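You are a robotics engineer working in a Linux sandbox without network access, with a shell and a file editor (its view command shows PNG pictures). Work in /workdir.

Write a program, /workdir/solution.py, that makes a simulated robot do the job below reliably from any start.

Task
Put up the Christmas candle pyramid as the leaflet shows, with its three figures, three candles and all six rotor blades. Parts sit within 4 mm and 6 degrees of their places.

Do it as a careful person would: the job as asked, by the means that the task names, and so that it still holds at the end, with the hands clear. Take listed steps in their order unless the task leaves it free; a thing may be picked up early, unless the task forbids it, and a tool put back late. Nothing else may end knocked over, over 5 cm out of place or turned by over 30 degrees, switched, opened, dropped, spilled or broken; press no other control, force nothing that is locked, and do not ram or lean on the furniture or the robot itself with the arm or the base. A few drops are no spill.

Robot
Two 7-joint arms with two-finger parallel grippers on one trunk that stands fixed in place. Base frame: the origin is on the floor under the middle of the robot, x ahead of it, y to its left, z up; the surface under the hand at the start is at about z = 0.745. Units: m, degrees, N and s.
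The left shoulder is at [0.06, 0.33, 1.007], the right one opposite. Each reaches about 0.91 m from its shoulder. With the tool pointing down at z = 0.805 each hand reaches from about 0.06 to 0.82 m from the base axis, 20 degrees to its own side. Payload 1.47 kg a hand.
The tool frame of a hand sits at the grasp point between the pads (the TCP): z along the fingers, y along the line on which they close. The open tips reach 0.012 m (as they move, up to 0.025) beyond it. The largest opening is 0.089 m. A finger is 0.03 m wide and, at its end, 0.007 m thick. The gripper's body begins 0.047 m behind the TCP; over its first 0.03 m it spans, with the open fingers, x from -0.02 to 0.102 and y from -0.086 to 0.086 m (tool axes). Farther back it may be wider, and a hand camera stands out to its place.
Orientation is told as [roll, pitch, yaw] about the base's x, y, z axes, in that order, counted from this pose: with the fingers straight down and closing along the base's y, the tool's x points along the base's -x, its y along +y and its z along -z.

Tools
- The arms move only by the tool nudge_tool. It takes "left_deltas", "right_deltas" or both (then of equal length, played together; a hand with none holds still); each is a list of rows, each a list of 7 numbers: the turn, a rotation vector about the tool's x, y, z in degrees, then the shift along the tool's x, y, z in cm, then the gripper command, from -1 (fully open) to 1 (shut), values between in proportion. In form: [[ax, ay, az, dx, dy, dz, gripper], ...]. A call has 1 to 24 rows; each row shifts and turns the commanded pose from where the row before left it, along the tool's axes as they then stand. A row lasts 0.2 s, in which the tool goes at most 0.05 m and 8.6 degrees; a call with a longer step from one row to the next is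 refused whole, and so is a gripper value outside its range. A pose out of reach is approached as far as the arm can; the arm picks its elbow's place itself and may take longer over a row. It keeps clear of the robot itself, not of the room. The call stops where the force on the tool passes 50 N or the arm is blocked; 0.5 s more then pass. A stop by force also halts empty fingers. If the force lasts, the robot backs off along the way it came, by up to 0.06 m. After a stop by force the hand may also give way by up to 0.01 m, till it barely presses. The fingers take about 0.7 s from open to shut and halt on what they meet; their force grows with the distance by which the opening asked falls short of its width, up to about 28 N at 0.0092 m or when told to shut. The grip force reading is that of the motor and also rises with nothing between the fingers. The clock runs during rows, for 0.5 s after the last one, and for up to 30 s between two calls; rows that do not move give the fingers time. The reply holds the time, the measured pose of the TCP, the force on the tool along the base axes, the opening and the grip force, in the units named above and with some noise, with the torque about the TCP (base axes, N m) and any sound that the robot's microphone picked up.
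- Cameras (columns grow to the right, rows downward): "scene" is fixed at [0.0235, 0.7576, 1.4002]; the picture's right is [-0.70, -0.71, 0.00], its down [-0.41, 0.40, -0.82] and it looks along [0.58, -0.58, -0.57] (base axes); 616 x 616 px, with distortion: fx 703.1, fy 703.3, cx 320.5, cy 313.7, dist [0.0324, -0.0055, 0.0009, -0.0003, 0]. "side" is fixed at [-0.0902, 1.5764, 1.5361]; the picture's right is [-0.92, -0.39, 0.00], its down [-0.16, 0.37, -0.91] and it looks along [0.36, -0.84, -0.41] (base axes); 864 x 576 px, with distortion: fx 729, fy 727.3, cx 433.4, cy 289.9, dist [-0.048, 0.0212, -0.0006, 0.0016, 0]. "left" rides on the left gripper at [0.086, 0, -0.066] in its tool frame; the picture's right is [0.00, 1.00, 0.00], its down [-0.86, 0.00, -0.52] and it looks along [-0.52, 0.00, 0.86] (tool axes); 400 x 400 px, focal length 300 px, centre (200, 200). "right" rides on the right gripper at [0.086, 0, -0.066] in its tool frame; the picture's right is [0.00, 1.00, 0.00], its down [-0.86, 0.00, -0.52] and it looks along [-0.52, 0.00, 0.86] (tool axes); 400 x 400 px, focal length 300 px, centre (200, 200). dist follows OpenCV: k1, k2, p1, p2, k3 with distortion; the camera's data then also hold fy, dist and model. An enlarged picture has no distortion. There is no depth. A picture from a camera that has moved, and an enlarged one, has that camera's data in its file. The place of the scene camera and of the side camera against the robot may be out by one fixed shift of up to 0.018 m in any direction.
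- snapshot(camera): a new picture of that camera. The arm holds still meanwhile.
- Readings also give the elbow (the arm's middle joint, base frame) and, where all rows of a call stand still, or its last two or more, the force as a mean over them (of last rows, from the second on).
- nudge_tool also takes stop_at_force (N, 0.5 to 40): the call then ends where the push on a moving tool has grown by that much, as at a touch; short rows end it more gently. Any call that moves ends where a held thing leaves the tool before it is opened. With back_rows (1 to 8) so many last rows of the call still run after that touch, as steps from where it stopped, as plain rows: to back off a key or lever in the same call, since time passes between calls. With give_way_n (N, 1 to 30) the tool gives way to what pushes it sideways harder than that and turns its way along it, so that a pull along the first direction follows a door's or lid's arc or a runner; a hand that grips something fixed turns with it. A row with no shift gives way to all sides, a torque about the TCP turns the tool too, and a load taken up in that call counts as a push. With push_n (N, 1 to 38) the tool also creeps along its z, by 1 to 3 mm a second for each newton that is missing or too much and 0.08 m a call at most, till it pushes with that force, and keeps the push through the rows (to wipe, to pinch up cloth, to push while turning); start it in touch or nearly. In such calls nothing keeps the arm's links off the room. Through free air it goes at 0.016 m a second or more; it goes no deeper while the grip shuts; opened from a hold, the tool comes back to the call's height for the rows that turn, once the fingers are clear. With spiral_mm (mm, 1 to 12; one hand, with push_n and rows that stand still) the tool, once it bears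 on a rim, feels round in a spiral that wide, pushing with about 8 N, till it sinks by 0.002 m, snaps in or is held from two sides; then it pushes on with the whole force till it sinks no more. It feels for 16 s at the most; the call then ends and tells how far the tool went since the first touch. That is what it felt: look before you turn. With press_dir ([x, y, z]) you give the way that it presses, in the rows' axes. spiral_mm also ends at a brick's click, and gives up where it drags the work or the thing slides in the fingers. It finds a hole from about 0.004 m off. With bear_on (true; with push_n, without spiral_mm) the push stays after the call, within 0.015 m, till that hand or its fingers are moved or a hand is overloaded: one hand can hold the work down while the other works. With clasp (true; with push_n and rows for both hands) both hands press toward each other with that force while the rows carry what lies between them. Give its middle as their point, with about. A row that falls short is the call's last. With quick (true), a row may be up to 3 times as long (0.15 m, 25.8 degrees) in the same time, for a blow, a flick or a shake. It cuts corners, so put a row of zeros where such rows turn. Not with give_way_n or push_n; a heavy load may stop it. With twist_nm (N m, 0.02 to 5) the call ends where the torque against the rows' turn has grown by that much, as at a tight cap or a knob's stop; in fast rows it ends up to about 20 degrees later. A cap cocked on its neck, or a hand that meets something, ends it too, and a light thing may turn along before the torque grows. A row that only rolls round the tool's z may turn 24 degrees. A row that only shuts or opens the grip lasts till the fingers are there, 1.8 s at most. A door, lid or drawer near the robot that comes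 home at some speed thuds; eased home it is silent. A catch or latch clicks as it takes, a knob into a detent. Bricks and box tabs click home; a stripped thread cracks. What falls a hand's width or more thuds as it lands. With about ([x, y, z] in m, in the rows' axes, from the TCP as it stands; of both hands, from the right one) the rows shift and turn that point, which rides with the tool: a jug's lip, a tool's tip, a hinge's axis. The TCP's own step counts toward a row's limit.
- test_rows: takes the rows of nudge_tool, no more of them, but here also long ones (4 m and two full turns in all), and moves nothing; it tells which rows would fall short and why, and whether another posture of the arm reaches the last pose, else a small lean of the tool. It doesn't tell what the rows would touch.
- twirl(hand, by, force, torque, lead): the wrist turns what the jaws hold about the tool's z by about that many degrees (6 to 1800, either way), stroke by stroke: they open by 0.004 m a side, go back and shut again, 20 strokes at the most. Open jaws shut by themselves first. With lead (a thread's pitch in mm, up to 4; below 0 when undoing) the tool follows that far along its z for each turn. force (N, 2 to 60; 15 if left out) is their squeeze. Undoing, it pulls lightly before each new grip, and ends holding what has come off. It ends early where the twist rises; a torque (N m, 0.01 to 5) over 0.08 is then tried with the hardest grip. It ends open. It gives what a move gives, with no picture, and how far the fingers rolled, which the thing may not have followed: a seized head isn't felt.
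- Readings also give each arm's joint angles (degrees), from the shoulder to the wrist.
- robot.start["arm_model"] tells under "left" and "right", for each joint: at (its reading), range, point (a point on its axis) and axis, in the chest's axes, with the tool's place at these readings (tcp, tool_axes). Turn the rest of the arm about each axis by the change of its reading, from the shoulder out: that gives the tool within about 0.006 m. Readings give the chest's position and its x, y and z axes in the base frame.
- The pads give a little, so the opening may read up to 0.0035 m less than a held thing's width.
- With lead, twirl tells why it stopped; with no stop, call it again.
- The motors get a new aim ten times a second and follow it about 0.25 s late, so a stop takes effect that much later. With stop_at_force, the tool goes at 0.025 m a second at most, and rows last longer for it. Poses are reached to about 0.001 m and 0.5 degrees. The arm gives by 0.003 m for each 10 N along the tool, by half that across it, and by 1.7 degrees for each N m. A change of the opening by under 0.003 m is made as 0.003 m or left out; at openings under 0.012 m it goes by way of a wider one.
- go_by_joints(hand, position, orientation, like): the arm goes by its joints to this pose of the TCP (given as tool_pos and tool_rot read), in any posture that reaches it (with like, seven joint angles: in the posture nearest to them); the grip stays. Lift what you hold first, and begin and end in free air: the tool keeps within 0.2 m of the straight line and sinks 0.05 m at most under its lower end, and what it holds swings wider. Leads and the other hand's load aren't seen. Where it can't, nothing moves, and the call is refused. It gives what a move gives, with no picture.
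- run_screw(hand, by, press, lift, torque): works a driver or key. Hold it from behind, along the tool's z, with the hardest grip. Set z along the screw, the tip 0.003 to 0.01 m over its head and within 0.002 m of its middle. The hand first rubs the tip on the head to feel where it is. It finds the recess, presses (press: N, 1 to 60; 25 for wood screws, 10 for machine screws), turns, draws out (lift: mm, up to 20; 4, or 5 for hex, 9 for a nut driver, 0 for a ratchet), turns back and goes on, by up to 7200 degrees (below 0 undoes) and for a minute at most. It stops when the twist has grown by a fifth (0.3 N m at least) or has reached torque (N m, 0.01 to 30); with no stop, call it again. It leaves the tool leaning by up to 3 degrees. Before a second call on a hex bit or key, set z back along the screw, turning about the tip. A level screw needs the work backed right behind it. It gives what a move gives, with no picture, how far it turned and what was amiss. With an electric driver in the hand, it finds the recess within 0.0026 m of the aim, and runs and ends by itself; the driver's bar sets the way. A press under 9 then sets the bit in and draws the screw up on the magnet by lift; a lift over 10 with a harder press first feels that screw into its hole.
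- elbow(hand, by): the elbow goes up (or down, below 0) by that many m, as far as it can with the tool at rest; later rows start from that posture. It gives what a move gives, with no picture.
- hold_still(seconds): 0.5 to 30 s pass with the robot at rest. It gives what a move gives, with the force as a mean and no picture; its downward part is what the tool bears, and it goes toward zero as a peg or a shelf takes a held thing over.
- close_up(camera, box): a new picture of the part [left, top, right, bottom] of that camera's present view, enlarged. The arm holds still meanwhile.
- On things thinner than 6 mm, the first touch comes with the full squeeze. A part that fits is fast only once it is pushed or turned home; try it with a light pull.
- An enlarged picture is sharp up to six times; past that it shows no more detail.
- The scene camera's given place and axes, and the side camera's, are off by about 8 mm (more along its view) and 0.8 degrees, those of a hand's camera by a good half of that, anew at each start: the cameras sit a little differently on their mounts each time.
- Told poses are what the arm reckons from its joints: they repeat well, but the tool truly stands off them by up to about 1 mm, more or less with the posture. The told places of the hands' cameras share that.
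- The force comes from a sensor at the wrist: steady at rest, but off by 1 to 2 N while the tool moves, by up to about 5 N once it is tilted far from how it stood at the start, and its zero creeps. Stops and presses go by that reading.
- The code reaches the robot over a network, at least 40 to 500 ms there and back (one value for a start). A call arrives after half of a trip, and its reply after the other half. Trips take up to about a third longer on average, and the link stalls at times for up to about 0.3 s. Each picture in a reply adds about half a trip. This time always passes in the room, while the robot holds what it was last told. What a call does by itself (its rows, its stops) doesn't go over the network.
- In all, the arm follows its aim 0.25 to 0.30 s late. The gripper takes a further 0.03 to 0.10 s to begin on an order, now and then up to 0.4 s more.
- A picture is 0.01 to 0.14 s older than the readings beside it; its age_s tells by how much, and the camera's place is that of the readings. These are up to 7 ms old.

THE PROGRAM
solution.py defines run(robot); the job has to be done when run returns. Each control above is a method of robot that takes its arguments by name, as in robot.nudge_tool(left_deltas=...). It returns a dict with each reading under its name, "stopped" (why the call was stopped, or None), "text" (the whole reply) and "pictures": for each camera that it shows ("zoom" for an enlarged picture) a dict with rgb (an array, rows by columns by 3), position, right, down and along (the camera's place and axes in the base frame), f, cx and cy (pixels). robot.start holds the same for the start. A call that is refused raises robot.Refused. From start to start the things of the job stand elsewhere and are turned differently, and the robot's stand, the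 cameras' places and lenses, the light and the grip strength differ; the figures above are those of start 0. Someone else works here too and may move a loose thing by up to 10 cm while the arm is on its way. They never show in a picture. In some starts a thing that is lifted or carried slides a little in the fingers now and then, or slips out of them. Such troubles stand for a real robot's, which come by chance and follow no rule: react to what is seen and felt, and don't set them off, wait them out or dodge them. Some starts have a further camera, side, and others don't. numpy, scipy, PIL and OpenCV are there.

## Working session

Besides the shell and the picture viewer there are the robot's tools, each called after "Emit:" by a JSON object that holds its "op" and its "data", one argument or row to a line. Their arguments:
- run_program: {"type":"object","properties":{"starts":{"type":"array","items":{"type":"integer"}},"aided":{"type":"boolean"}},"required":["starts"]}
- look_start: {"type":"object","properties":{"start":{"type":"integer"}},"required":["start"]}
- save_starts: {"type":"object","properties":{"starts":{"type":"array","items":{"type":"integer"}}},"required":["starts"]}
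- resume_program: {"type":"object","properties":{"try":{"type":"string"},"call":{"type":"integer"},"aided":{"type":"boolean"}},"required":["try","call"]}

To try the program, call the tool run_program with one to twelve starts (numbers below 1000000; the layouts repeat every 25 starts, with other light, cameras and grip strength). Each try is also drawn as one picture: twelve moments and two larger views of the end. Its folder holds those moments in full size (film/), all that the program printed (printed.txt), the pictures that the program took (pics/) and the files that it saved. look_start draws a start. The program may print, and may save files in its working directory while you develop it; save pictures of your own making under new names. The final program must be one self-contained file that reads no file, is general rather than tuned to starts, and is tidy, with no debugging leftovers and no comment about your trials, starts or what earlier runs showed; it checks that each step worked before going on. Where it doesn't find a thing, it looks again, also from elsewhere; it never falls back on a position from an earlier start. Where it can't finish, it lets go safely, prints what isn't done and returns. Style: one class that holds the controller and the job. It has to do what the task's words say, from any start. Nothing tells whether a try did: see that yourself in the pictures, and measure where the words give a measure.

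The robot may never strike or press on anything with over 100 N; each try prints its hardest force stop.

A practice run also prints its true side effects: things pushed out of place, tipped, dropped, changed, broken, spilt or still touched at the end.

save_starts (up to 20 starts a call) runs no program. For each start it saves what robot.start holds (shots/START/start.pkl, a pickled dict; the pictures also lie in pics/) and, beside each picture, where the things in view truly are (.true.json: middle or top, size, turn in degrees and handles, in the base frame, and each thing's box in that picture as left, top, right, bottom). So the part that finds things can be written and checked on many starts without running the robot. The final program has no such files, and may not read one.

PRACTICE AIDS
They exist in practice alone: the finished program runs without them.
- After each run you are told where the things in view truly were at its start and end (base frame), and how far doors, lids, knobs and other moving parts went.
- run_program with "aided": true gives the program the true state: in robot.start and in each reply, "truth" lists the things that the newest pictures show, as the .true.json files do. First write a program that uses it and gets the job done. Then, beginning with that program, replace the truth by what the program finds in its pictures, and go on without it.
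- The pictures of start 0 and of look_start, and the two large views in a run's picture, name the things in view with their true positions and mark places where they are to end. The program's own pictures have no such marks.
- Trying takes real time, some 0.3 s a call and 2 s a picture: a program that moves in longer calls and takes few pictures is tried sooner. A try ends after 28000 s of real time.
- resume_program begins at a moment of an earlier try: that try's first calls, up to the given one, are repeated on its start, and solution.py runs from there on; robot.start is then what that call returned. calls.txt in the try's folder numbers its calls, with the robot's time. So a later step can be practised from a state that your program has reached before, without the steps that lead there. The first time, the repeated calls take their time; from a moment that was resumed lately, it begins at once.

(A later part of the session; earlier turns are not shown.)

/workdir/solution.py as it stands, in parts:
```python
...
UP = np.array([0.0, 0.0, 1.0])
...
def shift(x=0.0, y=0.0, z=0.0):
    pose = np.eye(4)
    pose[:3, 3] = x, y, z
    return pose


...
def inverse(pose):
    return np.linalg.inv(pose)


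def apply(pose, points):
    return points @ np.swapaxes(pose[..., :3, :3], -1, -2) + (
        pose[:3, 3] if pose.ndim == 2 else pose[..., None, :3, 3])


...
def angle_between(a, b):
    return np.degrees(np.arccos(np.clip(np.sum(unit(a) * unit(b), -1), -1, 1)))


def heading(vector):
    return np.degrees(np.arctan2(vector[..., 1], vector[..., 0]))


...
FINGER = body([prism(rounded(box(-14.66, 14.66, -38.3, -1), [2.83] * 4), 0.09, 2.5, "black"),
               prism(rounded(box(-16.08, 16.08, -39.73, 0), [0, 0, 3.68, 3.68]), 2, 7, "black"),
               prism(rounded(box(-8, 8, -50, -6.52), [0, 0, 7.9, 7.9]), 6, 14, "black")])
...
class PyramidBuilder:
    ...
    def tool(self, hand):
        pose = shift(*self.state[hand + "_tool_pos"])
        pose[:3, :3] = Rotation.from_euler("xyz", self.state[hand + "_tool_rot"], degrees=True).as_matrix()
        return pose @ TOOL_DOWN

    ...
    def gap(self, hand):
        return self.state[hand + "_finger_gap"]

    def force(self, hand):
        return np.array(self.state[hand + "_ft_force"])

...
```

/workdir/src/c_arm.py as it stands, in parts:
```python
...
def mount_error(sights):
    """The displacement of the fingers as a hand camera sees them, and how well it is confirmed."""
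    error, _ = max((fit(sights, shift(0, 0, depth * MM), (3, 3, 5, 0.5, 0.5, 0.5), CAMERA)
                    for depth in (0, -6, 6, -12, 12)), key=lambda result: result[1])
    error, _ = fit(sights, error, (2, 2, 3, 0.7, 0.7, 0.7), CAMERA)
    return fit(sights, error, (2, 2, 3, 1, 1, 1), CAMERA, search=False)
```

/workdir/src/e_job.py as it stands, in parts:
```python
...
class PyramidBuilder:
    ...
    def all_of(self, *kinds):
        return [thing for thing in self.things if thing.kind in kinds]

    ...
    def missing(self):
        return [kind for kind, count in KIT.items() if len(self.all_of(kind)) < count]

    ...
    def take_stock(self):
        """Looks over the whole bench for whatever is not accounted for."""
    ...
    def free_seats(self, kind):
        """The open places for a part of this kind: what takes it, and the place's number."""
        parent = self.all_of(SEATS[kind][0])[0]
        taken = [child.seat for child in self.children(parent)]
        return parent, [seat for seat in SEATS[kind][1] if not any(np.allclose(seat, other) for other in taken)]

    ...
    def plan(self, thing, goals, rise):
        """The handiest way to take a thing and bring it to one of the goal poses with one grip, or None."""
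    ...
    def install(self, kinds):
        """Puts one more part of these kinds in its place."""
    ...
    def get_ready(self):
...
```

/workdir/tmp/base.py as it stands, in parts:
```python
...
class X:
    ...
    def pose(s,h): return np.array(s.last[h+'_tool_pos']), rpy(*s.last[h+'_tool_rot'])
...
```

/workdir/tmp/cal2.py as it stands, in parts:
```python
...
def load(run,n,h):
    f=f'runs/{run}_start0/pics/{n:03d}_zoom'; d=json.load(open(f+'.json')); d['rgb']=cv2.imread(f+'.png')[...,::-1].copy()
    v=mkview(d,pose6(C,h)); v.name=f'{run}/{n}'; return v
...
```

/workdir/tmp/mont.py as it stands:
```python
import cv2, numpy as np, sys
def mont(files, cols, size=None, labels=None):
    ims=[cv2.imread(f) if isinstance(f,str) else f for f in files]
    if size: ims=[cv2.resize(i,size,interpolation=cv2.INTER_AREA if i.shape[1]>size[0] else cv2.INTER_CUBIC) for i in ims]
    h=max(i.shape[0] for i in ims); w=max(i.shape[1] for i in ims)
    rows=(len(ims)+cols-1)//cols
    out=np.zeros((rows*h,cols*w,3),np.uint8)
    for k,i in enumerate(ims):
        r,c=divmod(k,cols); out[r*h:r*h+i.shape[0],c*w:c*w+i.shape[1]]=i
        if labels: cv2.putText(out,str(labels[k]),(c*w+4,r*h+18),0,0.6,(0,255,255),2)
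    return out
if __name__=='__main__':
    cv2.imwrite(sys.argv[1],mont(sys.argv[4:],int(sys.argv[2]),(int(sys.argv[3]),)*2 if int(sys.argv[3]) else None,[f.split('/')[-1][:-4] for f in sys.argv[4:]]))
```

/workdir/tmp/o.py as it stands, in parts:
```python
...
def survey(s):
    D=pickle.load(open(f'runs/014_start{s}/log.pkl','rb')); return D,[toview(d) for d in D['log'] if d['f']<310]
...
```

```bash
cd /workdir; head -20 runs/014_start25/calls.txt; ls runs/014_start25; cat > tmp/dev.py <<'E'


# ======================================================== development only
import pickle, time, traceback, base64, zlib
TRACE = open('trace.txt', 'w'); PICS = []; FITS = []; T0 = time.time(); CALLS = [0]; B = [None]
def p6(T): return ' '.join(f'{v:.2f}' for v in np.r_[T[:3, 3] * 1e3, Rotation.from_matrix(T[:3, :3]).as_euler('xyz', degrees=True)])
def log(*a): print(f'[{CALLS[0]} {time.time() - T0:.0f}s cpu{time.process_time():.0f}]', *a, file=TRACE, flush=True)
class Proxy:
    def __init__(s, r): s.r = r; s.start = r.start; s.Refused = r.Refused
    def __getattr__(s, n):
        def call(**k):
            CALLS[0] += 1; out = getattr(s.r, n)(**k)
            if out.get('stopped'): log('   STOPPED', n, out['stopped'])
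            if 'truth' in out: s.truth = out['truth']
            if 'heard' in out['text'] or 'sound' in out['text']: log('   SOUND', [l for l in out['text'].split('\n') if 'heard' in l or 'sound' in l])
            return out
        return call
NAMES = {id(s): k for k, s in SHAPES.items()}; NAMES[id(FINGER)] = 'finger'
_fit = fit; QUIET = [0]
def fit(sights, pose, spread, frame=None, others=(), search=True):
    out, sup = _fit(sights, pose, spread, frame, others, search)
    if sights and not QUIET[0] and NAMES[id(sights[0][1])] != 'finger':
        d = out @ inverse(pose); m = apply(pose, sights[0][1].middle)
        log(f'  fit#{len(FITS)}', NAMES[id(sights[0][1])], 'pics', sorted({v.n for v, _, _ in sights}), f'sup {sup:.2f} moved', ((apply(d, m) - m) * 1e3).round(2), Rotation.from_matrix(d[:3, :3]).as_rotvec(degrees=True).round(1), '->', p6(out))
        FITS.append(dict(sights=[(v.n, NAMES[id(s)], o) for v, s, o in sights], start=pose, pose=out, spread=spread, frame=frame, others=[(NAMES[id(s)], p) for s, p in others]))
    return out, sup
_detect = detect
def detect(kind, views, centre, reach, known, luck):
    QUIET[0] += 1; out = _detect(kind, views, centre, reach, known, luck); QUIET[0] -= 1
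    log('  detect', kind, [v.n for v in views][::max(1, len(views) - 1)], [(round(float(t.merit), 2), *(t.pose[:3, 3] * 1e3).round().astype(int).tolist(), round(angle_between(t.pose[:3, 2], UP))) for t in out[:KIT[kind] + 1]])
    return out
def wrap(name, before=None, after=None):
    if not hasattr(PyramidBuilder, name): return
    old = getattr(PyramidBuilder, name)
    def new(s, *a, **k):
        if before: before(s, *a, **k)
        try: out = old(s, *a, **k)
        except Setback as e:
            if not hasattr(e, 'told'): e.told = 1; log('SETBACK in', name, ':', e)
            raise
        if after: after(s, out, *a, **k)
        return out
    setattr(PyramidBuilder, name, new)
def keep(s, v, hand, points=None):
    v.n = len(PICS); PICS.append(dict(jpg=cv2.imencode('.png', v.rgb)[1], pose=v.pose, f=v.f, centre=v.centre, tool=v.tool, gap=v.gap, hand=hand, load=(s.held[hand].kind, s.held[hand].in_hand.copy()) if s.held[hand] else None))
wrap('picture', after=keep)
wrap('calibrate', after=lambda s, o, h: log('calibrate', h, round(o, 2), p6(s.mount_error[h])))
def desc(T): return f'az {heading(T[:3, 2]):.0f} lean {angle_between(T[:3, 2], -UP):.0f} cam {"up" if T[2, 0] > 0 else "low"}'
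wrap('take', before=lambda s, p: log('TAKE', p.thing.kind, p6(p.thing.pose), p.hand, f'cost {p.cost:.2f}', desc(p.thing.pose @ p.grip), '=>', desc(p.tool), 'goal', p.goal), after=lambda s, o, p: log('  lifted gap', s.gap(p.hand), 'F', s.force(p.hand)))
wrap('insert', before=lambda s, h, g, d, *a: log('  insert from', p6(inverse(shift(*g[:3, 3])) @ s.tool(h) @ inverse(g) @ shift(*g[:3, 3])), 'F', s.force(h)), after=lambda s, o, h, g, d, *a: log('  inserted', o, p6(inverse(shift(*g[:3, 3])) @ s.tool(h) @ inverse(g) @ shift(*g[:3, 3])), 'F', s.force(h)))
for n in ('place', 'move', 'swing', 'nudge', 'install', 'outlooks'): wrap(n)
def state_of(b):
    ix = {id(t): i for i, t in enumerate(b.things)}
    d = {k: v for k, v in b.__dict__.items() if k not in ('robot', 'state', 'things', 'held')}
    d['things'] = [{**{k: v for k, v in t.__dict__.items() if k != 'shape'}, 'parent': ix.get(id(t.parent))} for t in b.things]
    d['held'] = {h: ix.get(id(t)) for h, t in b.held.items()}; d['calls'] = CALLS[0]
    return d
def checkpoint(b, tag=''):
    pickle.dump(state_of(b), open(f'ck{CALLS[0]}.pkl', 'wb')); log('checkpoint', tag)
def restore(robot, d):
    b = PyramidBuilder.__new__(PyramidBuilder); CALLS[0] = d.pop('calls'); b.__dict__.update(d); b.robot = robot; b.state = robot.start
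    b.things = [Record(shape=SHAPES[t['kind']], **t) for t in d['things']]
    for t in b.things: t.parent = None if t.parent is None else b.things[t.parent]
    b.held = {h: None if i is None else b.things[i] for h, i in d['held'].items()}
    return b
wrap('install', after=lambda s, o, *a: checkpoint(s))
wrap('take_stock', after=lambda s, o, *a: (log('missing', s.missing()), checkpoint(s)))
def run(robot):
    robot = Proxy(robot)
    b = B[0] = restore(robot, pickle.loads(zlib.decompress(base64.b64decode(RESUME)))) if RESUME else PyramidBuilder(robot)
    try: main(b)
    except BaseException: log(traceback.format_exc()); print(traceback.format_exc()[-300:])
    finally: pickle.dump(dict(pics=PICS, fits=FITS, state=state_of(b)), open('log.pkl', 'wb')); log('end')
E
cat > tmp/mk.py <<'E'
import sys,glob,base64,zlib
src=''.join(open(f).read() for f in sorted(glob.glob('/workdir/src/*.py')))
if len(sys.argv)>1:
    ck=base64.b64encode(zlib.compress(open(sys.argv[2],'rb').read())).decode() if len(sys.argv)>2 else ''
    src+=open('/workdir/tmp/dev.py').read()+f'RESUME = {ck!r}\n'+open(sys.argv[1]).read()
open('/workdir/solution.py','w').write(src); compile(src,'s','exec')
E
cat > tmp/m1.py <<'E'
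def main(b):
    if not RESUME:
        b.get_ready(); b.take_stock()
    for kinds in ORDER:
        while any(not t.parent for t in b.all_of(*kinds)):
            b.install(kinds)
E
python3 tmp/mk.py tmp/m1.py
cat > tmp/t2.py <<'E'
exec(open('tmp/o.py').read())
# offline planner smoke test
D,V=survey(25); st=pickle.load(open('shots/0/start.pkl','rb'))
b=PyramidBuilder(Record(start=st))
b.things=[Record(kind=k,shape=SHAPES[k],pose=P,parent=None,seat=None,failures=0) for k,P in pickle.load(open('tmp/known25.pkl','rb'))]
def desc(T): return f'az {heading(T[:3, 2]):.0f} lean {angle_between(T[:3, 2], -UP):.0f} cam {"up" if T[2, 0] > 0 else "low"}'
for kinds in ORDER:
    for t in b.all_of(*kinds):
        t0=time.time(); parent,seats=b.free_seats(t.kind); p=b.plan(t,[parent.pose@s for s in seats],SEATS[t.kind][2]+.02)
        print(t.kind,p6(t.pose),round(time.time()-t0,1),p and (p.hand,round(p.cost,2),desc(t.pose@p.grip),desc(p.tool)))
        i=p.goal if p else 0
        t.parent,t.seat,t.pose=parent,seats[i],parent.pose@seats[i]
E
python3 tmp/t2.py
```

```text
1 0.9 s nudge_tool
2 1.9 s nudge_tool
3 3.7 s go_by_joints
4 5.5 s go_by_joints
5 7.2 s go_by_joints
6 9.1 s go_by_joints
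7 11.0 s go_by_joints
8 13.0 s go_by_joints
9 14.8 s go_by_joints
10 16.4 s go_by_joints
11 17.4 s nudge_tool
12 18.6 s nudge_tool
13 19.0 s close_up
14 19.4 s close_up
15 21.3 s nudge_tool
16 22.5 s nudge_tool
17 22.8 s close_up
18 23.1 s close_up
19 25.4 s go_by_joints
20 27.0 s go_by_joints
calls.txt
film
film.png
log.pkl
pics
printed.txt
solution.py
turntable [617.77 345.57 751.78   0.76   0.6  -59.37] 0.8 ('left', np.float64(0.63), 'az 69 lean 1 cam low', 'az -71 lean 0 cam up')
fir [ 442.19 -134.25  772.49  152.8    75.34  -31.36] 5.3 ('left', np.float64(3.69), 'az -3 lean 43 cam low', 'az -15 lean 60 cam up')
fir [ 434.   -128.1   752.16  -82.39   77.07  102.07] 3.5 None
snowman [ 468.33   -4.81  760.06 -136.31   86.1    44.56] 4.0 None
candle [ 529.06  -30.17  755.25    0.23   -0.27 -140.65] 1.5 ('left', np.float64(0.4), 'az 49 lean 20 cam up', 'az -60 lean 20 cam up')
candle [ 624.75   14.48  748.67   -0.23    0.06 -102.52] 1.4 ('left', np.float64(0.42), 'az -72 lean 20 cam up', 'az 15 lean 20 cam up')
candle [ 682.68 -113.51  754.8    -0.86   -0.19  -11.41] 1.1 ('left', np.float64(0.46), 'az -31 lean 20 cam up', 'az -90 lean 20 cam up')
pillar [708.87 508.79 751.81   0.11  -0.28 -23.85] 1.2 ('left', np.float64(0.32), 'az 13 lean 20 cam up', 'az -15 lean 20 cam up')
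pillar [ 708.76  448.72  752.15    0.03    0.1  -137.81] 1.0 ('left', np.float64(0.34), 'az 12 lean 20 cam up', 'az -15 lean 20 cam up')
pillar [ 709.49  388.47  752.73    0.18    0.19 -141.93] 0.6 ('left', np.float64(0.36), 'az 9 lean 20 cam up', 'az -15 lean 20 cam up')
shaft [ 710.31  328.72  759.1    -0.73    0.93 -174.24] 0.8 ('left', np.float64(0.32), 'az 1 lean 21 cam up', 'az -15 lean 20 cam up')
yoke [546.44 464.86 751.23   0.03  -0.13 120.61] 0.7 ('left', np.float64(2.12), 'az -60 lean 5 cam up', 'az 30 lean 5 cam up')
hub [521.74 336.54 751.39   0.34  -0.21 -29.09] 1.0 ('left', np.float64(0.35), 'az -105 lean 20 cam up', 'az -15 lean 20 cam up')
blade [698.92 -71.45 763.13 -26.68  11.32  35.65] 6.4 ('left', np.float64(2.33), 'az -43 lean 26 cam up', 'az -30 lean 15 cam up')
blade [ 712.64 -196.57  773.36  147.06   12.42   -8.59] 0.2 None
blade [566.64 -17.2  766.43  -2.57   2.33 -90.05] 6.1 ('right', np.float64(3.27), 'az 92 lean 47 cam up', 'az 30 lean 45 cam up')
blade [ 566.12 -138.46  768.78   -1.68    4.23  -90.41] 7.0 ('right', np.float64(2.78), 'az -92 lean 41 cam up', 'az 30 lean 45 cam up')
blade [632.54 -17.05 766.74  -2.89   2.9  -90.01] 2.4 ('right', np.float64(3.53), 'az 93 lean 48 cam up', 'az 90 lean 45 cam up')
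blade [ 632.1  -138.95  763.12   -3.18    0.41  -90.54] 0.2 None/workdir/src/e_job.py:381: RuntimeWarning: invalid value encountered in scalar subtract
  live = np.flatnonzero(strain < best.cost - cost)
```

```bash
cd /workdir; python3 - <<'E'
s=open('src/e_job.py').read()
s=s.replace("live = np.flatnonzero(strain < best.cost - cost)","live = np.flatnonzero(cost + strain < best.cost)")
open('src/e_job.py','w').write(s)
E
python3 tmp/mk.py tmp/m1.py
```

```text
(no output)
```

Emit:
{"op": "run_program", "data": {
  "starts": [20,46],
  "aided": true
}}

```text
start 20: the program ran to its end; ended at 1137 s after 596 calls; force stops 0; side effects: none; picture: runs/015_start20/film.png
truly, at the start (base frame, m): pyramid plinth middle [0.607, 0.101, 0.76], turned -84.0 degrees; turntable middle [0.611, 0.302, 0.768], turned -88.0 degrees; wooden snowman middle [0.578, -0.035, 0.774], turned -20.0 degrees; wooden fir middle [0.496, -0.196, 0.782], turned -90.0 degrees; wooden fir middle [0.496, -0.278, 0.782], turned -90.0 degrees; slim red candle middle [0.523, -0.091, 0.778], turned 36.0 degrees; turned pillar middle [0.696, 0.468, 0.815], turned -88.0 degrees; slim red candle middle [0.496, -0.155, 0.778], turned -90.0 degrees; turned pillar middle [0.699, 0.408, 0.815], turned -88.0 degrees; slim red candle middle [0.496, -0.237, 0.778], turned -90.0 degrees; turned pillar middle [0.701, 0.348, 0.815], turned -88.0 degrees; pyramid shaft middle [0.703, 0.288, 0.812], turned -88.0 degrees; three-armed yoke middle [0.553, 0.42, 0.755], turned -88.0 degrees; rotor hub middle [0.515, 0.291, 0.774], turned -88.0 degrees; rotor blade middle [0.698, -0.113, 0.767], turned -90.0 degrees; rotor blade middle [0.761, -0.048, 0.752], turned 90.0 degrees
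truly, at the end (base frame, m): pyramid plinth middle [0.607, 0.101, 0.76], turned -84.0 degrees; turntable middle [0.607, 0.1, 0.78], turned -120.0 degrees; wooden snowman middle [0.635, 0.116, 0.795], turned -91.0 degrees; wooden fir middle [0.579, 0.117, 0.796], turned -35.0 degrees; wooden fir middle [0.607, 0.068, 0.796], turned -76.0 degrees; slim red candle middle [0.638, 0.171, 0.79], turned 69.0 degrees; turned pillar middle [0.696, 0.468, 0.815], turned -88.0 degrees; slim red candle middle [0.53, 0.092, 0.79], turned 40.0 degrees; turned pillar middle [0.699, 0.408, 0.815], turned -88.0 degrees; slim red candle middle [0.652, 0.038, 0.79], turned -48.0 degrees; turned pillar middle [0.701, 0.348, 0.815], turned -88.0 degrees; pyramid shaft middle [0.606, 0.098, 0.839], turned -117.0 degrees; three-armed yoke middle [0.592, 0.093, 0.801], turned 119.0 degrees; rotor hub middle [0.605, 0.095, 0.913], turned 149.0 degrees; rotor blade middle [0.604, 0.062, 0.86], turned -172.0 degrees; rotor blade middle [0.761, -0.048, 0.752], turned 90.0 degrees
e "solution.py", line 1357, in new
    try: out = old(s, *a, **k)
               ~~~^^^^^^^^^^^^
  File "solution.py", line 1357, in new
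    try: out = old(s, *a, **k)
               ~~~^^^^^^^^^^^^
  File "solution.py", line 1306, in install
    raise Setback("no plan")
<run_path>.Setback: no plan

start 46: the program ran to its end; ended at 699 s after 365 calls; force stops 0; side effects: none; picture: runs/015_start46/film.png
truly, at the start (base frame, m): pyramid plinth middle [0.654, 0.168, 0.76], turned -85.0 degrees; turntable middle [0.608, 0.353, 0.768], turned -90.0 degrees; wooden snowman middle [0.496, -0.063, 0.781], turned -90.0 degrees; wooden fir middle [0.496, -0.146, 0.782], turned -90.0 degrees; wooden fir middle [0.496, -0.228, 0.782], turned -90.0 degrees; slim red candle middle [0.453, -0.081, 0.772], turned 161.0 degrees; turned pillar middle [0.7, 0.515, 0.815], turned -90.0 degrees; slim red candle middle [0.51, 0.013, 0.772], turned 16.0 degrees; turned pillar middle [0.7, 0.455, 0.815], turned -90.0 degrees; slim red candle middle [0.496, -0.187, 0.778], turned -90.0 degrees; turned pillar middle [0.7, 0.395, 0.815], turned -90.0 degrees; pyramid shaft middle [0.7, 0.335, 0.812], turned -90.0 degrees; three-armed yoke middle [0.555, 0.473, 0.755], turned -90.0 degrees; rotor hub middle [0.512, 0.345, 0.774], turned -90.0 degrees; rotor blade middle [0.759, -0.019, 0.756], turned -136.0 degrees; rotor blade middle [0.713, -0.237, 0.757], turned -109.0 degrees
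truly, at the end (base frame, m): pyramid plinth middle [0.654, 0.168, 0.76], turned -85.0 degrees; turntable middle [0.654, 0.168, 0.78], turned -118.0 degrees; wooden snowman middle [0.626, 0.183, 0.795], turned -48.0 degrees; wooden fir middle [0.655, 0.136, 0.796], turned -80.0 degrees; wooden fir middle [0.681, 0.185, 0.796], turned 30.0 degrees; slim red candle middle [0.578, 0.161, 0.79], turned 70.0 degrees; turned pillar middle [0.7, 0.515, 0.815], turned -90.0 degrees; slim red candle middle [0.51, 0.013, 0.772], turned 16.0 degrees; turned pillar middle [0.7, 0.455, 0.815], turned -90.0 degrees; slim red candle middle [0.699, 0.105, 0.79], turned -63.0 degrees; turned pillar middle [0.7, 0.395, 0.815], turned -90.0 degrees; pyramid shaft middle [0.7, 0.335, 0.812], turned -90.0 degrees; three-armed yoke middle [0.554, 0.473, 0.755], turned -90.0 degrees; rotor hub middle [0.512, 0.345, 0.774], turned -90.0 degrees; rotor blade middle [0.759, -0.019, 0.756], turned -136.0 degrees; rotor blade middle [0.713, -0.237, 0.757], turned -109.0 degrees
e "solution.py", line 1357, in new
    try: out = old(s, *a, **k)
               ~~~^^^^^^^^^^^^
  File "solution.py", line 1357, in new
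    try: out = old(s, *a, **k)
               ~~~^^^^^^^^^^^^
  File "solution.py", line 1306, in install
    raise Setback("no plan")
<run_path>.Setback: no plan
```

```bash
cd /workdir; cut -c1-210 runs/015_start20/trace.txt | grep -v checkpoint | sed 's/ cpu[0-9]*//' | head -150
```

```text
[19 27s] calibrate right 0.77 5.58 -2.97 -2.57 0.26 -0.26 -0.21
[31 42s] calibrate left 0.58 -4.66 9.40 -1.82 0.21 -0.10 -0.68
[41 55s] calibrate left 0.75 -4.60 9.68 3.46 0.13 -0.27 -0.59
[68 96s]   detect plinth [12, 21] [(0.26, 609, 101, 746, 0)]
[68 102s]   detect frame tray [12, 21] [(0.32, 601, 374, 745, 0), (0.22, 602, -175, 745, 0)]
[68 107s]   detect blade tray [12, 21] [(0.29, 601, -175, 745, 0)]
[68 110s]   detect leaflet [12, 21] [(0.34, 843, 94, 746, 0), (0.13, 854, 174, 742, 0)]
[97 180s]   detect turntable [12, 26] [(0.28, 612, 302, 751, 0)]
[97 188s]   detect hub [12, 26] [(0.26, 516, 290, 751, 0)]
[97 197s]   detect yoke [12, 26] [(0.2, 537, 420, 750, 0), (0.03, 745, 577, 767, 32)]
[97 206s]   detect blade [12, 26] [(0.32, 621, -280, 769, 144), (0.29, 759, -92, 765, 145), (0.29, 699, -68, 766, 4), (0.26, 633, -68, 766, 5), (0.25, 567, -67, 766, 4), (0.21, 567, -189, 766, 4)]
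[97 211s]   detect candle [12, 26] [(0.24, 524, -91, 753, 0), (0.12, 497, -154, 805, 180), (0.11, 497, -236, 755, 2), (0.06, 496, -236, 803, 149)]
[97 215s]   detect candle [12, 26] [(0.14, 496, -236, 804, 179), (0.1, 497, -154, 755, 1)]
[97 219s]   detect candle [12, 26] [(0.15, 496, -236, 804, 179), (0.12, 496, -153, 807, 176), (0.06, 496, -154, 806, 156)]
[113 264s]   detect candle [27, 28] [(0.15, 497, -237, 755, 2), (0.06, 490, -243, 768, 95), (0.05, 490, -234, 766, 91)]
[130 293s]   detect candle [29, 30] [(0.14, 496, -154, 755, 1), (0.05, 540, -166, 759, 85), (0.04, 515, -119, 763, 83)]
[130 296s]   detect fir [12, 26] [(0.16, 497, -196, 753, 1), (0.14, 497, -278, 752, 1), (0.06, 796, -462, 756, 41)]
[130 298s]   detect fir [12, 26] [(0.14, 497, -278, 753, 2), (0.13, 497, -196, 752, 1), (0.09, 782, -448, 752, 4)]
[130 301s]   detect fir [12, 26] [(0.15, 497, -196, 752, 1), (0.14, 497, -278, 753, 2), (0.09, 782, -447, 752, 3)]
[147 332s]   detect fir [31, 32] [(0.21, 495, -197, 753, 1), (0.04, 490, -204, 761, 1)]
[164 359s]   detect fir [33, 34] [(0.2, 496, -279, 752, 1)]
[164 362s]   detect snowman [12, 26] [(0.17, 580, -34, 746, 2), (0.03, 987, -90, 754, 63)]
[164 365s]   detect pillar [12, 26] [(0.08, 700, 407, 752, 1), (0.07, 703, 348, 752, 0), (0.07, 698, 468, 752, 1), (0.06, 632, 668, 773, 102)]
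[164 367s]   detect pillar [12, 26] [(0.08, 703, 348, 752, 0), (0.08, 700, 408, 752, 1), (0.07, 699, 468, 752, 1), (0.06, 631, 663, 776, 104)]
[164 369s]   detect pillar [12, 26] [(0.08, 703, 348, 752, 0), (0.07, 699, 468, 752, 1), (0.07, 700, 408, 752, 1), (0.05, 843, -449, 752, 20)]
[180 404s]   detect pillar [35, 36] [(0.11, 701, 348, 752, 0), (0.04, 716, 337, 753, 9), (0.03, 784, 400, 793, 110), (0.02, 761, 385, 771, 37)]
[193 426s]   detect pillar [37, 38] [(0.09, 696, 469, 751, 0), (0.02, 759, 531, 801, 113), (0.02, 733, 502, 764, 27), (0.02, 677, 481, 746, 64)]
[193 429s]   detect pillar [12, 26] [(0.08, 700, 408, 752, 1), (0.06, 627, 651, 784, 106), (0.05, 630, 664, 776, 103), (0.05, 763, 666, 774, 101)]
[206 453s]   detect pillar [39, 40] [(0.12, 699, 408, 751, 0), (0.02, 770, 463, 744, 64), (0.02, 722, 394, 748, 13), (0.02, 713, 415, 748, 2)]
[223 478s]   detect pillar [41, 42] [(0.02, 708, 690, 769, 93), (0.02, 716, 699, 763, 95), (0.02, 672, 711, 759, 5), (0.01, 591, 704, 750, 66)]
[223 482s]   detect shaft [12, 26] [(0.16, 705, 287, 750, 0), (0.08, 765, 571, 756, 96)]
[223 482s] missing ['pillar']
[223 483s] TAKE turntable 611.71 302.07 750.91 -0.18 0.27 -177.91 left cost 0.54 az 36 lean 0 cam up => az -82 lean 0 cam up goal 0
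[227 493s]   fit#0 turntable pics [43] sup 0.75 moved [ 0.6  -0.6   0.64] [-0.2  0.2  0.3] -> 612.25 301.41 751.56 0.04 0.05 -177.63
[229 495s]   fit#1 turntable pics [43, 44] sup 0.81 moved [-0.46  0.07 -0.35] [-0.  -0.  -0.2] -> 611.80 301.48 751.21 0.06 0.08 -177.83
[234 505s]   lifted gap 0.022 F [-0.1  0.1 -0.9]
[235 505s]   fit#2 turntable pics [45] sup 0.90 moved [ 0.19  0.31 -0.18] [ 0. -0. -0.] -> 611.86 301.64 780.63 0.11 0.05 -177.84
[237 509s]   fit#3 plinth pics [46] sup 0.76 moved [ 0.32 -0.87 -0.21] [ 0.  -0.  -0.2] -> 608.97 99.70 745.42 -0.03 0.04 65.62
[239 512s]   fit#4 plinth pics [46, 47] sup 0.84 moved [-0.26 -0.4   0.41] [-0. -0.  0.] -> 608.73 99.30 745.83 -0.08 0.04 65.66
[241 516s]   fit#5 turntable pics [48] sup 0.90 moved [ 0.59  0.19 -0.37] [-0.3  0.  -0. ] -> 609.72 99.12 780.86 0.21 0.30 152.75
[242 518s]   insert from -0.27 0.47 11.23 -0.02 0.09 0.15 F [-0.1 -0.1 -0.7]
[243 521s]   inserted None 0.13 0.57 -0.67 -0.02 0.09 0.15 F [ 0.  -0.1 -1. ]
[246 525s]   fit#6 turntable pics [49] sup 0.84 moved [-0.17  0.42 -0.83] [-0.1  0.  -0.1] -> 608.53 99.72 763.00 0.12 0.09 152.46
[246 557s] TAKE fir 495.29 -196.51 752.69 -0.62 0.42 -19.47 left cost 1.59 az -143 lean 1 cam up => az -50 lean 0 cam up goal 0
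[250 578s]   fit#7 fir pics [50] sup 0.84 moved [ 1.21 -1.73 -0.96] [-0.1 -0.2  0. ] -> 496.62 -198.27 751.72 -0.59 0.18 -19.42
[252 581s]   fit#8 fir pics [50, 51] sup 0.65 moved [ 0.06 -0.08  0.46] [-1.9  0.3  0.1] -> 496.52 -199.35 752.21 -2.50 -0.18 -19.35
[257 589s]   lifted gap 0.0245 F [-0.1 -0.2 -0.5]
[258 590s]   fit#9 fir pics [52] sup 0.48 moved [ 1.05 -0.18  1.01] [ 1.1  1.1 -0.1] -> 497.04 -198.77 782.91 -1.81 1.21 -19.42
[261 596s]   fit#10 turntable pics [53] sup 0.72 moved [0.31 0.28 0.42] [-0.   0.   0.6] -> 609.01 99.59 764.25 0.05 0.06 153.16
[263 600s]   fit#11 turntable pics [53, 54] sup 0.78 moved [-0.51  0.55 -0.64] [-0.1 -0.2 -0.9] -> 608.56 100.11 763.62 0.09 0.27 152.31
[265 603s]   fit#12 fir pics [55] sup 0.65 moved [ 0.24 -0.7   1.06] [ 1.2  0.1 -0. ] -> 580.84 115.29 782.70 0.84 -0.91 36.91
[266 604s]   insert from 0.61 -0.40 11.72 -0.00 0.18 -0.02 F [-0.2  0.2 -0.7]
[267 608s]    STOPPED nudge_tool stopped in row 14 (left hand): the force on the tool changed by as much as was asked; the commanded pose now lies on the row's line, as far along as the tool got
[267 608s]   inserted None 0.71 0.20 0.42 -0.00 0.18 -0.02 F [0.3 0.  0. ]
[270 612s]   fit#13 fir pics [56] sup 0.51 moved [0.98 0.31 0.15] [ 0.5 -1.2  0. ] -> 581.83 115.54 766.63 -0.64 -1.30 36.53
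[270 641s] TAKE fir 495.75 -278.57 752.31 -0.47 0.47 -42.41 right cost 1.60 az -177 lean 1 cam low => az -46 lean 0 cam low goal 0
[277 665s]   fit#14 fir pics [57] sup 0.77 moved [-1.48  0.89 -0.13] [ 0.7 -0.3 -0. ] -> 494.45 -277.32 752.18 0.27 0.69 -42.40
[279 669s]   fit#15 fir pics [57, 58] sup 0.63 moved [0.08 0.2  0.2 ] [ 1.   0.1 -0. ] -> 494.45 -276.60 752.39 0.91 1.46 -42.42
[284 679s]   lifted gap 0.0248 F [ 0.2 -0.6  0.2]
[285 680s]   fit#16 fir pics [59] sup 0.47 moved [-1.08 -0.08 -0.08] [-1.1 -1.2  0. ] -> 493.88 -277.06 782.20 0.88 -0.18 -41.89
[289 689s]   fit#17 turntable pics [60] sup 0.72 moved [-2.57  0.01 -0.26] [ 0.1  0.  -1.8] -> 605.97 100.15 763.35 -0.00 0.18 150.46
[291 694s]   fit#18 turntable pics [60, 61] sup 0.81 moved [ 0.19 -0.41 -0.4 ] [0.4 0.1 0.7] -> 606.13 99.87 762.95 -0.34 -0.12 151.17
[293 697s]   fit#19 fir pics [62] sup 0.59 moved [-0.47  0.59  0.47] [ 0.9 -1.3 -0. ] -> 607.13 69.45 782.79 1.63 -0.74 -27.92
[294 699s]   insert from 0.16 -0.41 10.46 0.36 -0.11 0.12 F [ 0.2 -0.1  0.6]
[295 703s]    STOPPED nudge_tool stopped in row 13 (right hand): the force on the tool changed by as much as was asked; the commanded pose now lies on the row's line, as far along as the tool got
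[295 703s]   inserted None -0.24 0.89 0.16 -0.01 0.09 0.12 F [-0.3  2.1  1.3]
[298 708s]   fit#20 fir pics [63] sup 0.46 moved [-0.76  0.64  0.73] [ 1.3 -0.8 -0. ] -> 606.46 69.16 766.50 1.85 -0.04 -27.51
[298 719s] TAKE snowman 579.95 -34.21 745.50 -0.22 -1.57 84.54 left cost 1.75 az 90 lean 12 cam up => az 18 lean 10 cam up goal 0
[306 735s]   fit#21 snowman pics [64] sup 0.76 moved [-2.23  0.2   0.52] [-0.1  0.  -0. ] -> 577.69 -34.04 746.02 -0.18 -1.51 84.53
[308 737s]   fit#22 snowman pics [64, 65] sup 0.68 moved [-0.33 -0.48  0.21] [-0.9  0.2 -0. ] -> 577.24 -34.96 746.23 -0.03 -0.62 84.53
[313 745s]   lifted gap 0.0223 F [-0.1  0.  -0.4]
[314 747s]   fit#23 snowman pics [66] sup 0.57 moved [-0.6   0.11 -0.64] [-0.9  0.7 -0.1] -> 576.25 -35.26 776.79 0.57 0.10 84.39
[317 754s]   fit#24 turntable pics [67] sup 0.74 moved [ 1.63  1.24 -0.28] [ 0.   0.  -0.3] -> 607.75 101.12 762.67 -0.35 -0.15 150.91
[319 758s]   fit#25 turntable pics [67, 68] sup 0.81 moved [-0.08 -0.36  0.48] [ 0.  -0.1 -1.5] -> 607.69 100.77 763.15 -0.41 -0.11 149.38
[321 761s]   fit#26 snowman pics [69] sup 0.56 moved [ 0.72 -0.48  0.05] [0.8 0.2 0.1] -> 637.23 115.76 782.13 1.49 -0.37 9.21
[322 763s]   insert from -0.25 0.23 11.32 -0.02 0.06 -0.19 F [ 0.2  0.2 -0.4]
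[323 768s]   inserted None -0.35 0.23 -0.08 0.03 -0.14 -0.19 F [1.7 1.  2.4]
[326 772s]   fit#27 snowman pics [70] sup 0.57 moved [-0.25  0.05  0.88] [-0.  -0.2 -0.1] -> 635.45 116.48 767.19 0.32 -0.42 8.94
[326 783s] TAKE candle 497.01 -236.54 754.75 1.73 0.36 -76.77 left cost 0.35 az -60 lean 20 cam up => az -24 lean 20 cam up goal 2
[331 795s]   fit#28 candle pics [71] sup 0.78 moved [ 0.47 -0.58 -0.77] [0.7 1.4 0. ] -> 496.79 -236.76 753.98 0.51 1.41 -76.75
[333 798s]   fit#29 candle pics [71, 72] sup 0.67 moved [-0.37 -0.27 -0.66] [-2.3 -0.3 -0.3] -> 496.57 -238.11 753.32 0.30 -0.85 -77.03
[338 806s]   lifted gap 0.014 F [ 0.2 -0.2 -0.6]
[339 807s]   fit#30 candle pics [73] sup 0.54 moved [ 1.16 -0.06 -0.39] [-0.4 -0.3 -0. ] -> 497.20 -238.76 783.34 0.46 -1.34 -77.07
[342 812s]   fit#31 plinth pics [74] sup 0.71 moved [-0.2   0.59 -0.25] [-0. -0.  0.] -> 608.54 99.88 745.58 -0.13 0.05 65.70
[344 817s]   fit#32 plinth pics [74, 75] sup 0.82 moved [-0.34  0.59 -0.51] [ 0.1  0.1 -0.1] -> 608.18 100.49 745.07 -0.04 0.02 65.58
[346 820s]   fit#33 candle pics [76] sup 0.60 moved [-0.89 -0.04  0.23] [ 0.1  0.4 -0. ] -> 652.37 37.59 784.44 -0.39 0.31 -36.41
[347 822s]   insert from -0.36 0.02 15.74 0.08 -0.01 0.14 F [ 0.1 -0.1 -0.5]
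[348 827s]    STOPPED nudge_tool stopped in row 18 (left hand): the force on the tool changed by as much as was asked; the commanded pose now lies on the row's line, as far along as the tool got
[348 827s]   inserted None 0.34 0.02 2.34 0.08 -0.01 0.14 F [0.5 0.  0.1]
[351 832s]   fit#34 candle pics [77] sup 0.69 moved [-0.36 -0.23  1.99] [-0.2 -0.6  0.2] -> 652.92 37.55 765.12 0.19 -0.66 -36.04
[351 836s] TAKE candle 524.01 -91.39 753.18 0.47 0.08 128.20 left cost 0.38 az -45 lean 10 cam up => az -10 lean 10 cam up goal 0
[354 843s]   fit#35 candle pics [78] sup 0.73 moved [-0.42 -0.03 -0.4 ] [-0.  -0.1  0. ] -> 523.65 -91.43 752.78 0.39 0.17 128.24
[356 846s]   fit#36 candle pics [78, 79] sup 0.72 moved [ 0.4  -0.59  1.01] [-0.4 -1.  -0. ] -> 524.52 -92.20 753.80 -0.17 1.06 128.20
[361 854s]   lifted gap 0.0137 F [ 0.3 -0.1 -0.6]
[362 855s]   fit#37 candle pics [80] sup 0.59 moved [ 0.13  0.75 -0.51] [-0.1 -0.  -0.1] -> 524.34 -91.39 784.10 -0.14 1.30 128.12
[366 863s]   fit#38 plinth pics [81] sup 0.72 moved [-0.41 -0.14 -0.42] [-0. -0. -0.] -> 607.78 100.34 744.65 -0.08 0.01 65.56
[368 868s]   fit#39 plinth pics [81, 82] sup 0.83 moved [0.04 0.16 0.21] [-0.  -0.1  0. ] -> 607.85 100.49 744.86 -0.17 0.02 65.57
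[370 871s]   fit#40 candle pics [83] sup 0.51 moved [-0.39 -0.49  0.04] [ 0.  -0.3  0. ] -> 639.59 169.50 783.31 -0.10 0.55 161.15
[371 873s]   insert from 0.16 0.87 15.67 -0.12 0.01 -0.10 F [ 0.  -0.1  0. ]
[372 878s]    STOPPED nudge_tool stopped in row 17 (left hand): the force on the tool changed by as much as was asked; the commanded pose now lies on the row's line, as far along as the tool got
[372 878s]   inserted None 0.36 0.27 2.57 0.19 0.06 -0.05 F [ 0.8 -0.4  0.3]
[375 883s]   fit#41 candle pics [84] sup 0.68 moved [-1.    0.63  2.08] [-0.1 -0.6 -0. ] -> 638.93 171.23 764.92 -0.10 0.74 161.17
[375 885s] TAKE candle 495.93 -153.60 754.73 -1.09 -0.12 154.17 left cost 0.38 az -47 lean 19 cam up => az 80 lean 20 cam up goal 0
[380 892s]   fit#42 candle pics [85] sup 0.69 moved [ 1.34 -0.54 -1.02] [0.6 0.1 0. ] -> 497.24 -153.84 753.72 -1.62 -0.45 154.18
[382 895s]   fit#43 candle pics [85, 86] sup 0.61 moved [-0.53 -0.37 -0.37] [-2.2 -0.2  0.2] -> 496.79 -155.28 753.34 0.31 0.69 154.35
[387 904s]   lifted gap 0.0137 F [ 0.3 -0.1 -0.4]
[388 905s]   fit#44 candle pics [87] sup 0.59 moved [ 0.8   0.26 -0.11] [-0.1 -0.6 -0.1] -> 497.32 -155.25 783.54 0.05 1.28 154.28
[393 917s]   fit#45 plinth pics [88] sup 0.80 moved [-1.59 -0.52 -0.17] [0.  0.  0.2] -> 606.25 99.98 744.70 -0.13 0.00 65.76
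[395 921s]   fit#46 plinth pics [88, 89] sup 0.84 moved [-0.15  0.15  0.47] [ 0.1  0.  -0. ] -> 606.08 100.16 745.17 -0.05 -0.09 65.75
[397 923s]   fit#47 candle pics [90] sup 0.64 moved [-0.62 -1.51  0.65] [-0.1 -0.1 -0.1] -> 529.57 91.41 785.22 0.16 0.15 -75.47
[398 926s]   insert from -0.60 -0.63 16.07 0.22 -0.05 -0.00 F [ 0.2 -0.2 -0.2]
[399 931s]    STOPPED nudge_tool stopped in row 16 (left hand): the force on the tool changed by as much as was asked; the commanded pose now lies on the row's line, as far along as the tool got
[399 931s]   inserted None -0.40 0.37 2.57 -0.19 -0.07 -0.24 F [0.5 1.  0.3]
[402 936s]   fit#48 candle pics [91] sup 0.67 moved [ 0.25 -0.59  1.95] [0.9 0.2 0. ] -> 529.61 92.27 765.00 0.16 0.94 -75.44
[402 938s] TAKE shaft 704.90 286.91 750.22 0.41 -0.21 -81.57 left cost 0.36 az -4 lean 20 cam up => az -29 lean 20 cam up goal 0
[408 946s]   fit#49 shaft pics [92] sup 0.67 moved [-0.64  0.42 -0.12] [0.1 0.5 0. ] -> 703.70 287.40 750.10 -0.10 -0.06 -81.55
[410 949s]   fit#50 shaft pics [92, 93] sup 0.70 moved [0.19 0.04 0.29] [ 0.1 -0.6  0.2] -> 704.50 287.56 750.39 0.48 -0.04 -81.32
[415 957s]   lifted gap 0.0101 F [ 0.4  0.  -0.4]
[416 958s]   fit#51 shaft pics [94] sup 0.63 moved [-0.46 -0.28  0.  ] [-0.2  0.1 -0. ] -> 704.41 287.77 781.50 0.33 -0.19 -81.32
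[419 963s]   fit#52 turntable pics [95] sup 0.77 moved [ 2.38 -1.19  0.05] [0.1 0.  0. ] -> 607.41 100.43 762.53 -0.60 -0.21 149.49
[421 967s]   fit#53 turntable pics [95, 96] sup 0.83 moved [ 0.1  -0.17  0.69] [-0.5  0.  -0.1] -> 607.50 100.12 763.22 -0.20 0.01 149.38
[423 970s]   fit#54 shaft pics [97] sup 0.63 moved [ 0.24  0.06 -0.41] [-0.1  0.1 -0. ] -> 607.12 99.48 804.74 -0.41 0.15 -108.34
[424 972s]   insert from 0.14 0.59 23.35 -0.17 -0.20 -0.06 F [ 0.3  0.  -0.4]
[426 981s]   inserted None 0.44 0.19 -1.55 -0.07 -0.02 -0.06 F [ 0.4  0.  -0.3]
[429 985s]   fit#55 shaft pics [98] sup 0.73 moved [0.62 0.21 0.35] [-0.2 -0.1  0. ] -> 608.16 100.03 777.57 0.18 -0.02 -108.33
[429 987s] TAKE yoke 537.02 419.61 750.11 -0.09 -0.34 2.07 left cost 2.35 az 1 lean 5 cam up => az -114 lean 5 cam up goal 0
[435 996s]   fit#56 yoke pics [99] sup 0.75 moved [-0.3  -0.32 -0.1 ] [-0.3 -0.1  0.1] -> 536.72 419.24 749.99 -0.35 -0.41 2.17
[437 999s]   fit#57 yoke pics [99, 100] sup 0.74 moved [-0.12  0.19  0.43] [0.4 0.2 0. ] -> 536.59 419.46 750.48 0.05 -0.21 2.17
[442 1007s]   lifted gap 0.016 F [ 0.2 -0.2 -0.5]
[443 1008s]   fit#58 yoke pics [101] sup 0.53 moved [-0.32 -0.02  0.03] [ 0.3  0.6 -0.1] -> 536.42 419.36 780.87 -0.06 0.23 2.01
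[446 1016s]   fit#59 plinth pics [102] sup 0.73 moved [ 1.18 -1.68 -0.01] [-0.  -0.   0.1] -> 607.26 98.48 745.16 -0.07 -0.06 65.88
[448 1020s]   fit#60 plinth pics [102, 103] sup 0.75 moved [ 0.08  0.21 -0.17] [-0.1 -0.   0. ] -> 607.35 98.67 744.99 -0.11 -0.00 65.90
[450 1023s]   fit#61 yoke pics [104] sup 0.43 moved [ 1.41 -0.53 -0.4 ] [ 0.  -0.2 -0.2] -> 609.06 97.40 907.12 0.00 -0.25 -114.42
[451 1025s]   insert from 0.44 0.81 35.89 -0.03 -0.20 0.21 F [ 0.6  0.  -0.3]
[453 1038s]   inserted None -0.36 0.61 -2.21 0.09 0.07 0.18 F [ 0.4 -0.3 -0.5]
[456 1043s]   fit#62 yoke pics [105] sup 0.16 moved [-1.29  0.28 -0.07] [0.3 0.1 0.7] -> 605.66 99.15 867.98 -0.13 0.19 -113.44
[456 1044s] TAKE hub 515.87 290.36 751.01 -0.21 -0.35 -87.26 left cost 0.35 az 107 lean 20 cam up => az -18 lean 20 cam up goal 0
[464 1058s]   fit#63 hub pics [106] sup 0.70 moved [-1.93 -0.71 -0.29] [-0.2  0.5 -0.7] -> 513.75 289.59 750.73 -0.69 -0.50 -87.99
[466 1062s]   fit#64 hub pics [106, 107] sup 0.74 moved [ 0.25 -0.52  0.52] [ 0.8 -0.5  0.1] -> 514.21 289.37 751.25 -0.14 0.24 -87.91
[471 1072s]   lifted gap 0.0157 F [ 0.1 -0.2 -0.3]
[472 1074s]   fit#65 hub pics [108] sup 0.77 moved [-1.33  0.58 -0.61] [0.  0.7 0.2] -> 513.17 288.66 780.24 -0.60 0.26 -87.69
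[476 1087s]   fit#66 shaft pics [109] sup 0.52 moved [-0.62  1.01  0.22] [-0.5  0.1  0. ] -> 607.96 99.16 777.27 0.11 -0.40 -108.19
[478 1092s]   fit#67 shaft pics [109, 110] sup 0.58 moved [-0.49  0.19  0.6 ] [ 0.3 -0.   0. ] -> 607.50 99.63 777.86 0.05 -0.13 -108.19
[480 1096s]   fit#68 hub pics [111] sup 0.81 moved [ 0.49 -0.85 -0.22] [-0.1  0.3  0. ] -> 607.67 98.76 908.15 0.39 -0.24 148.29
[481 1098s]   insert from -0.05 0.10 13.53 0.17 -0.08 0.09 F [ 0.4 -0.3 -0.3]
[482 1104s]   inserted None -0.25 0.00 -1.97 0.17 -0.08 0.09 F [ 0.2 -0.4 -0.4]
[485 1109s]   fit#69 hub pics [112] sup 0.86 moved [ 0.2   0.2  -1.42] [ 0.1 -0.2  0.3] -> 607.77 100.15 889.44 -0.08 0.22 148.58
[485 1126s] TAKE blade 632.76 -67.56 766.27 -3.64 3.04 -89.57 right cost 2.08 az 102 lean 18 cam up => az 28 lean 15 cam up goal 1
[491 1149s]   fit#70 blade pics [113] sup 0.92 moved [-2.78 -0.07  0.11] [-1.2 -1.2 -0.5] -> 630.44 -67.65 765.44 -2.46 1.86 -90.07
[493 1151s]   fit#71 blade pics [113, 114] sup 0.78 moved [ 0.01 -0.02 -0.12] [ 0.8 -1.5  0. ] -> 630.45 -67.65 765.96 -0.98 2.67 -89.97
```

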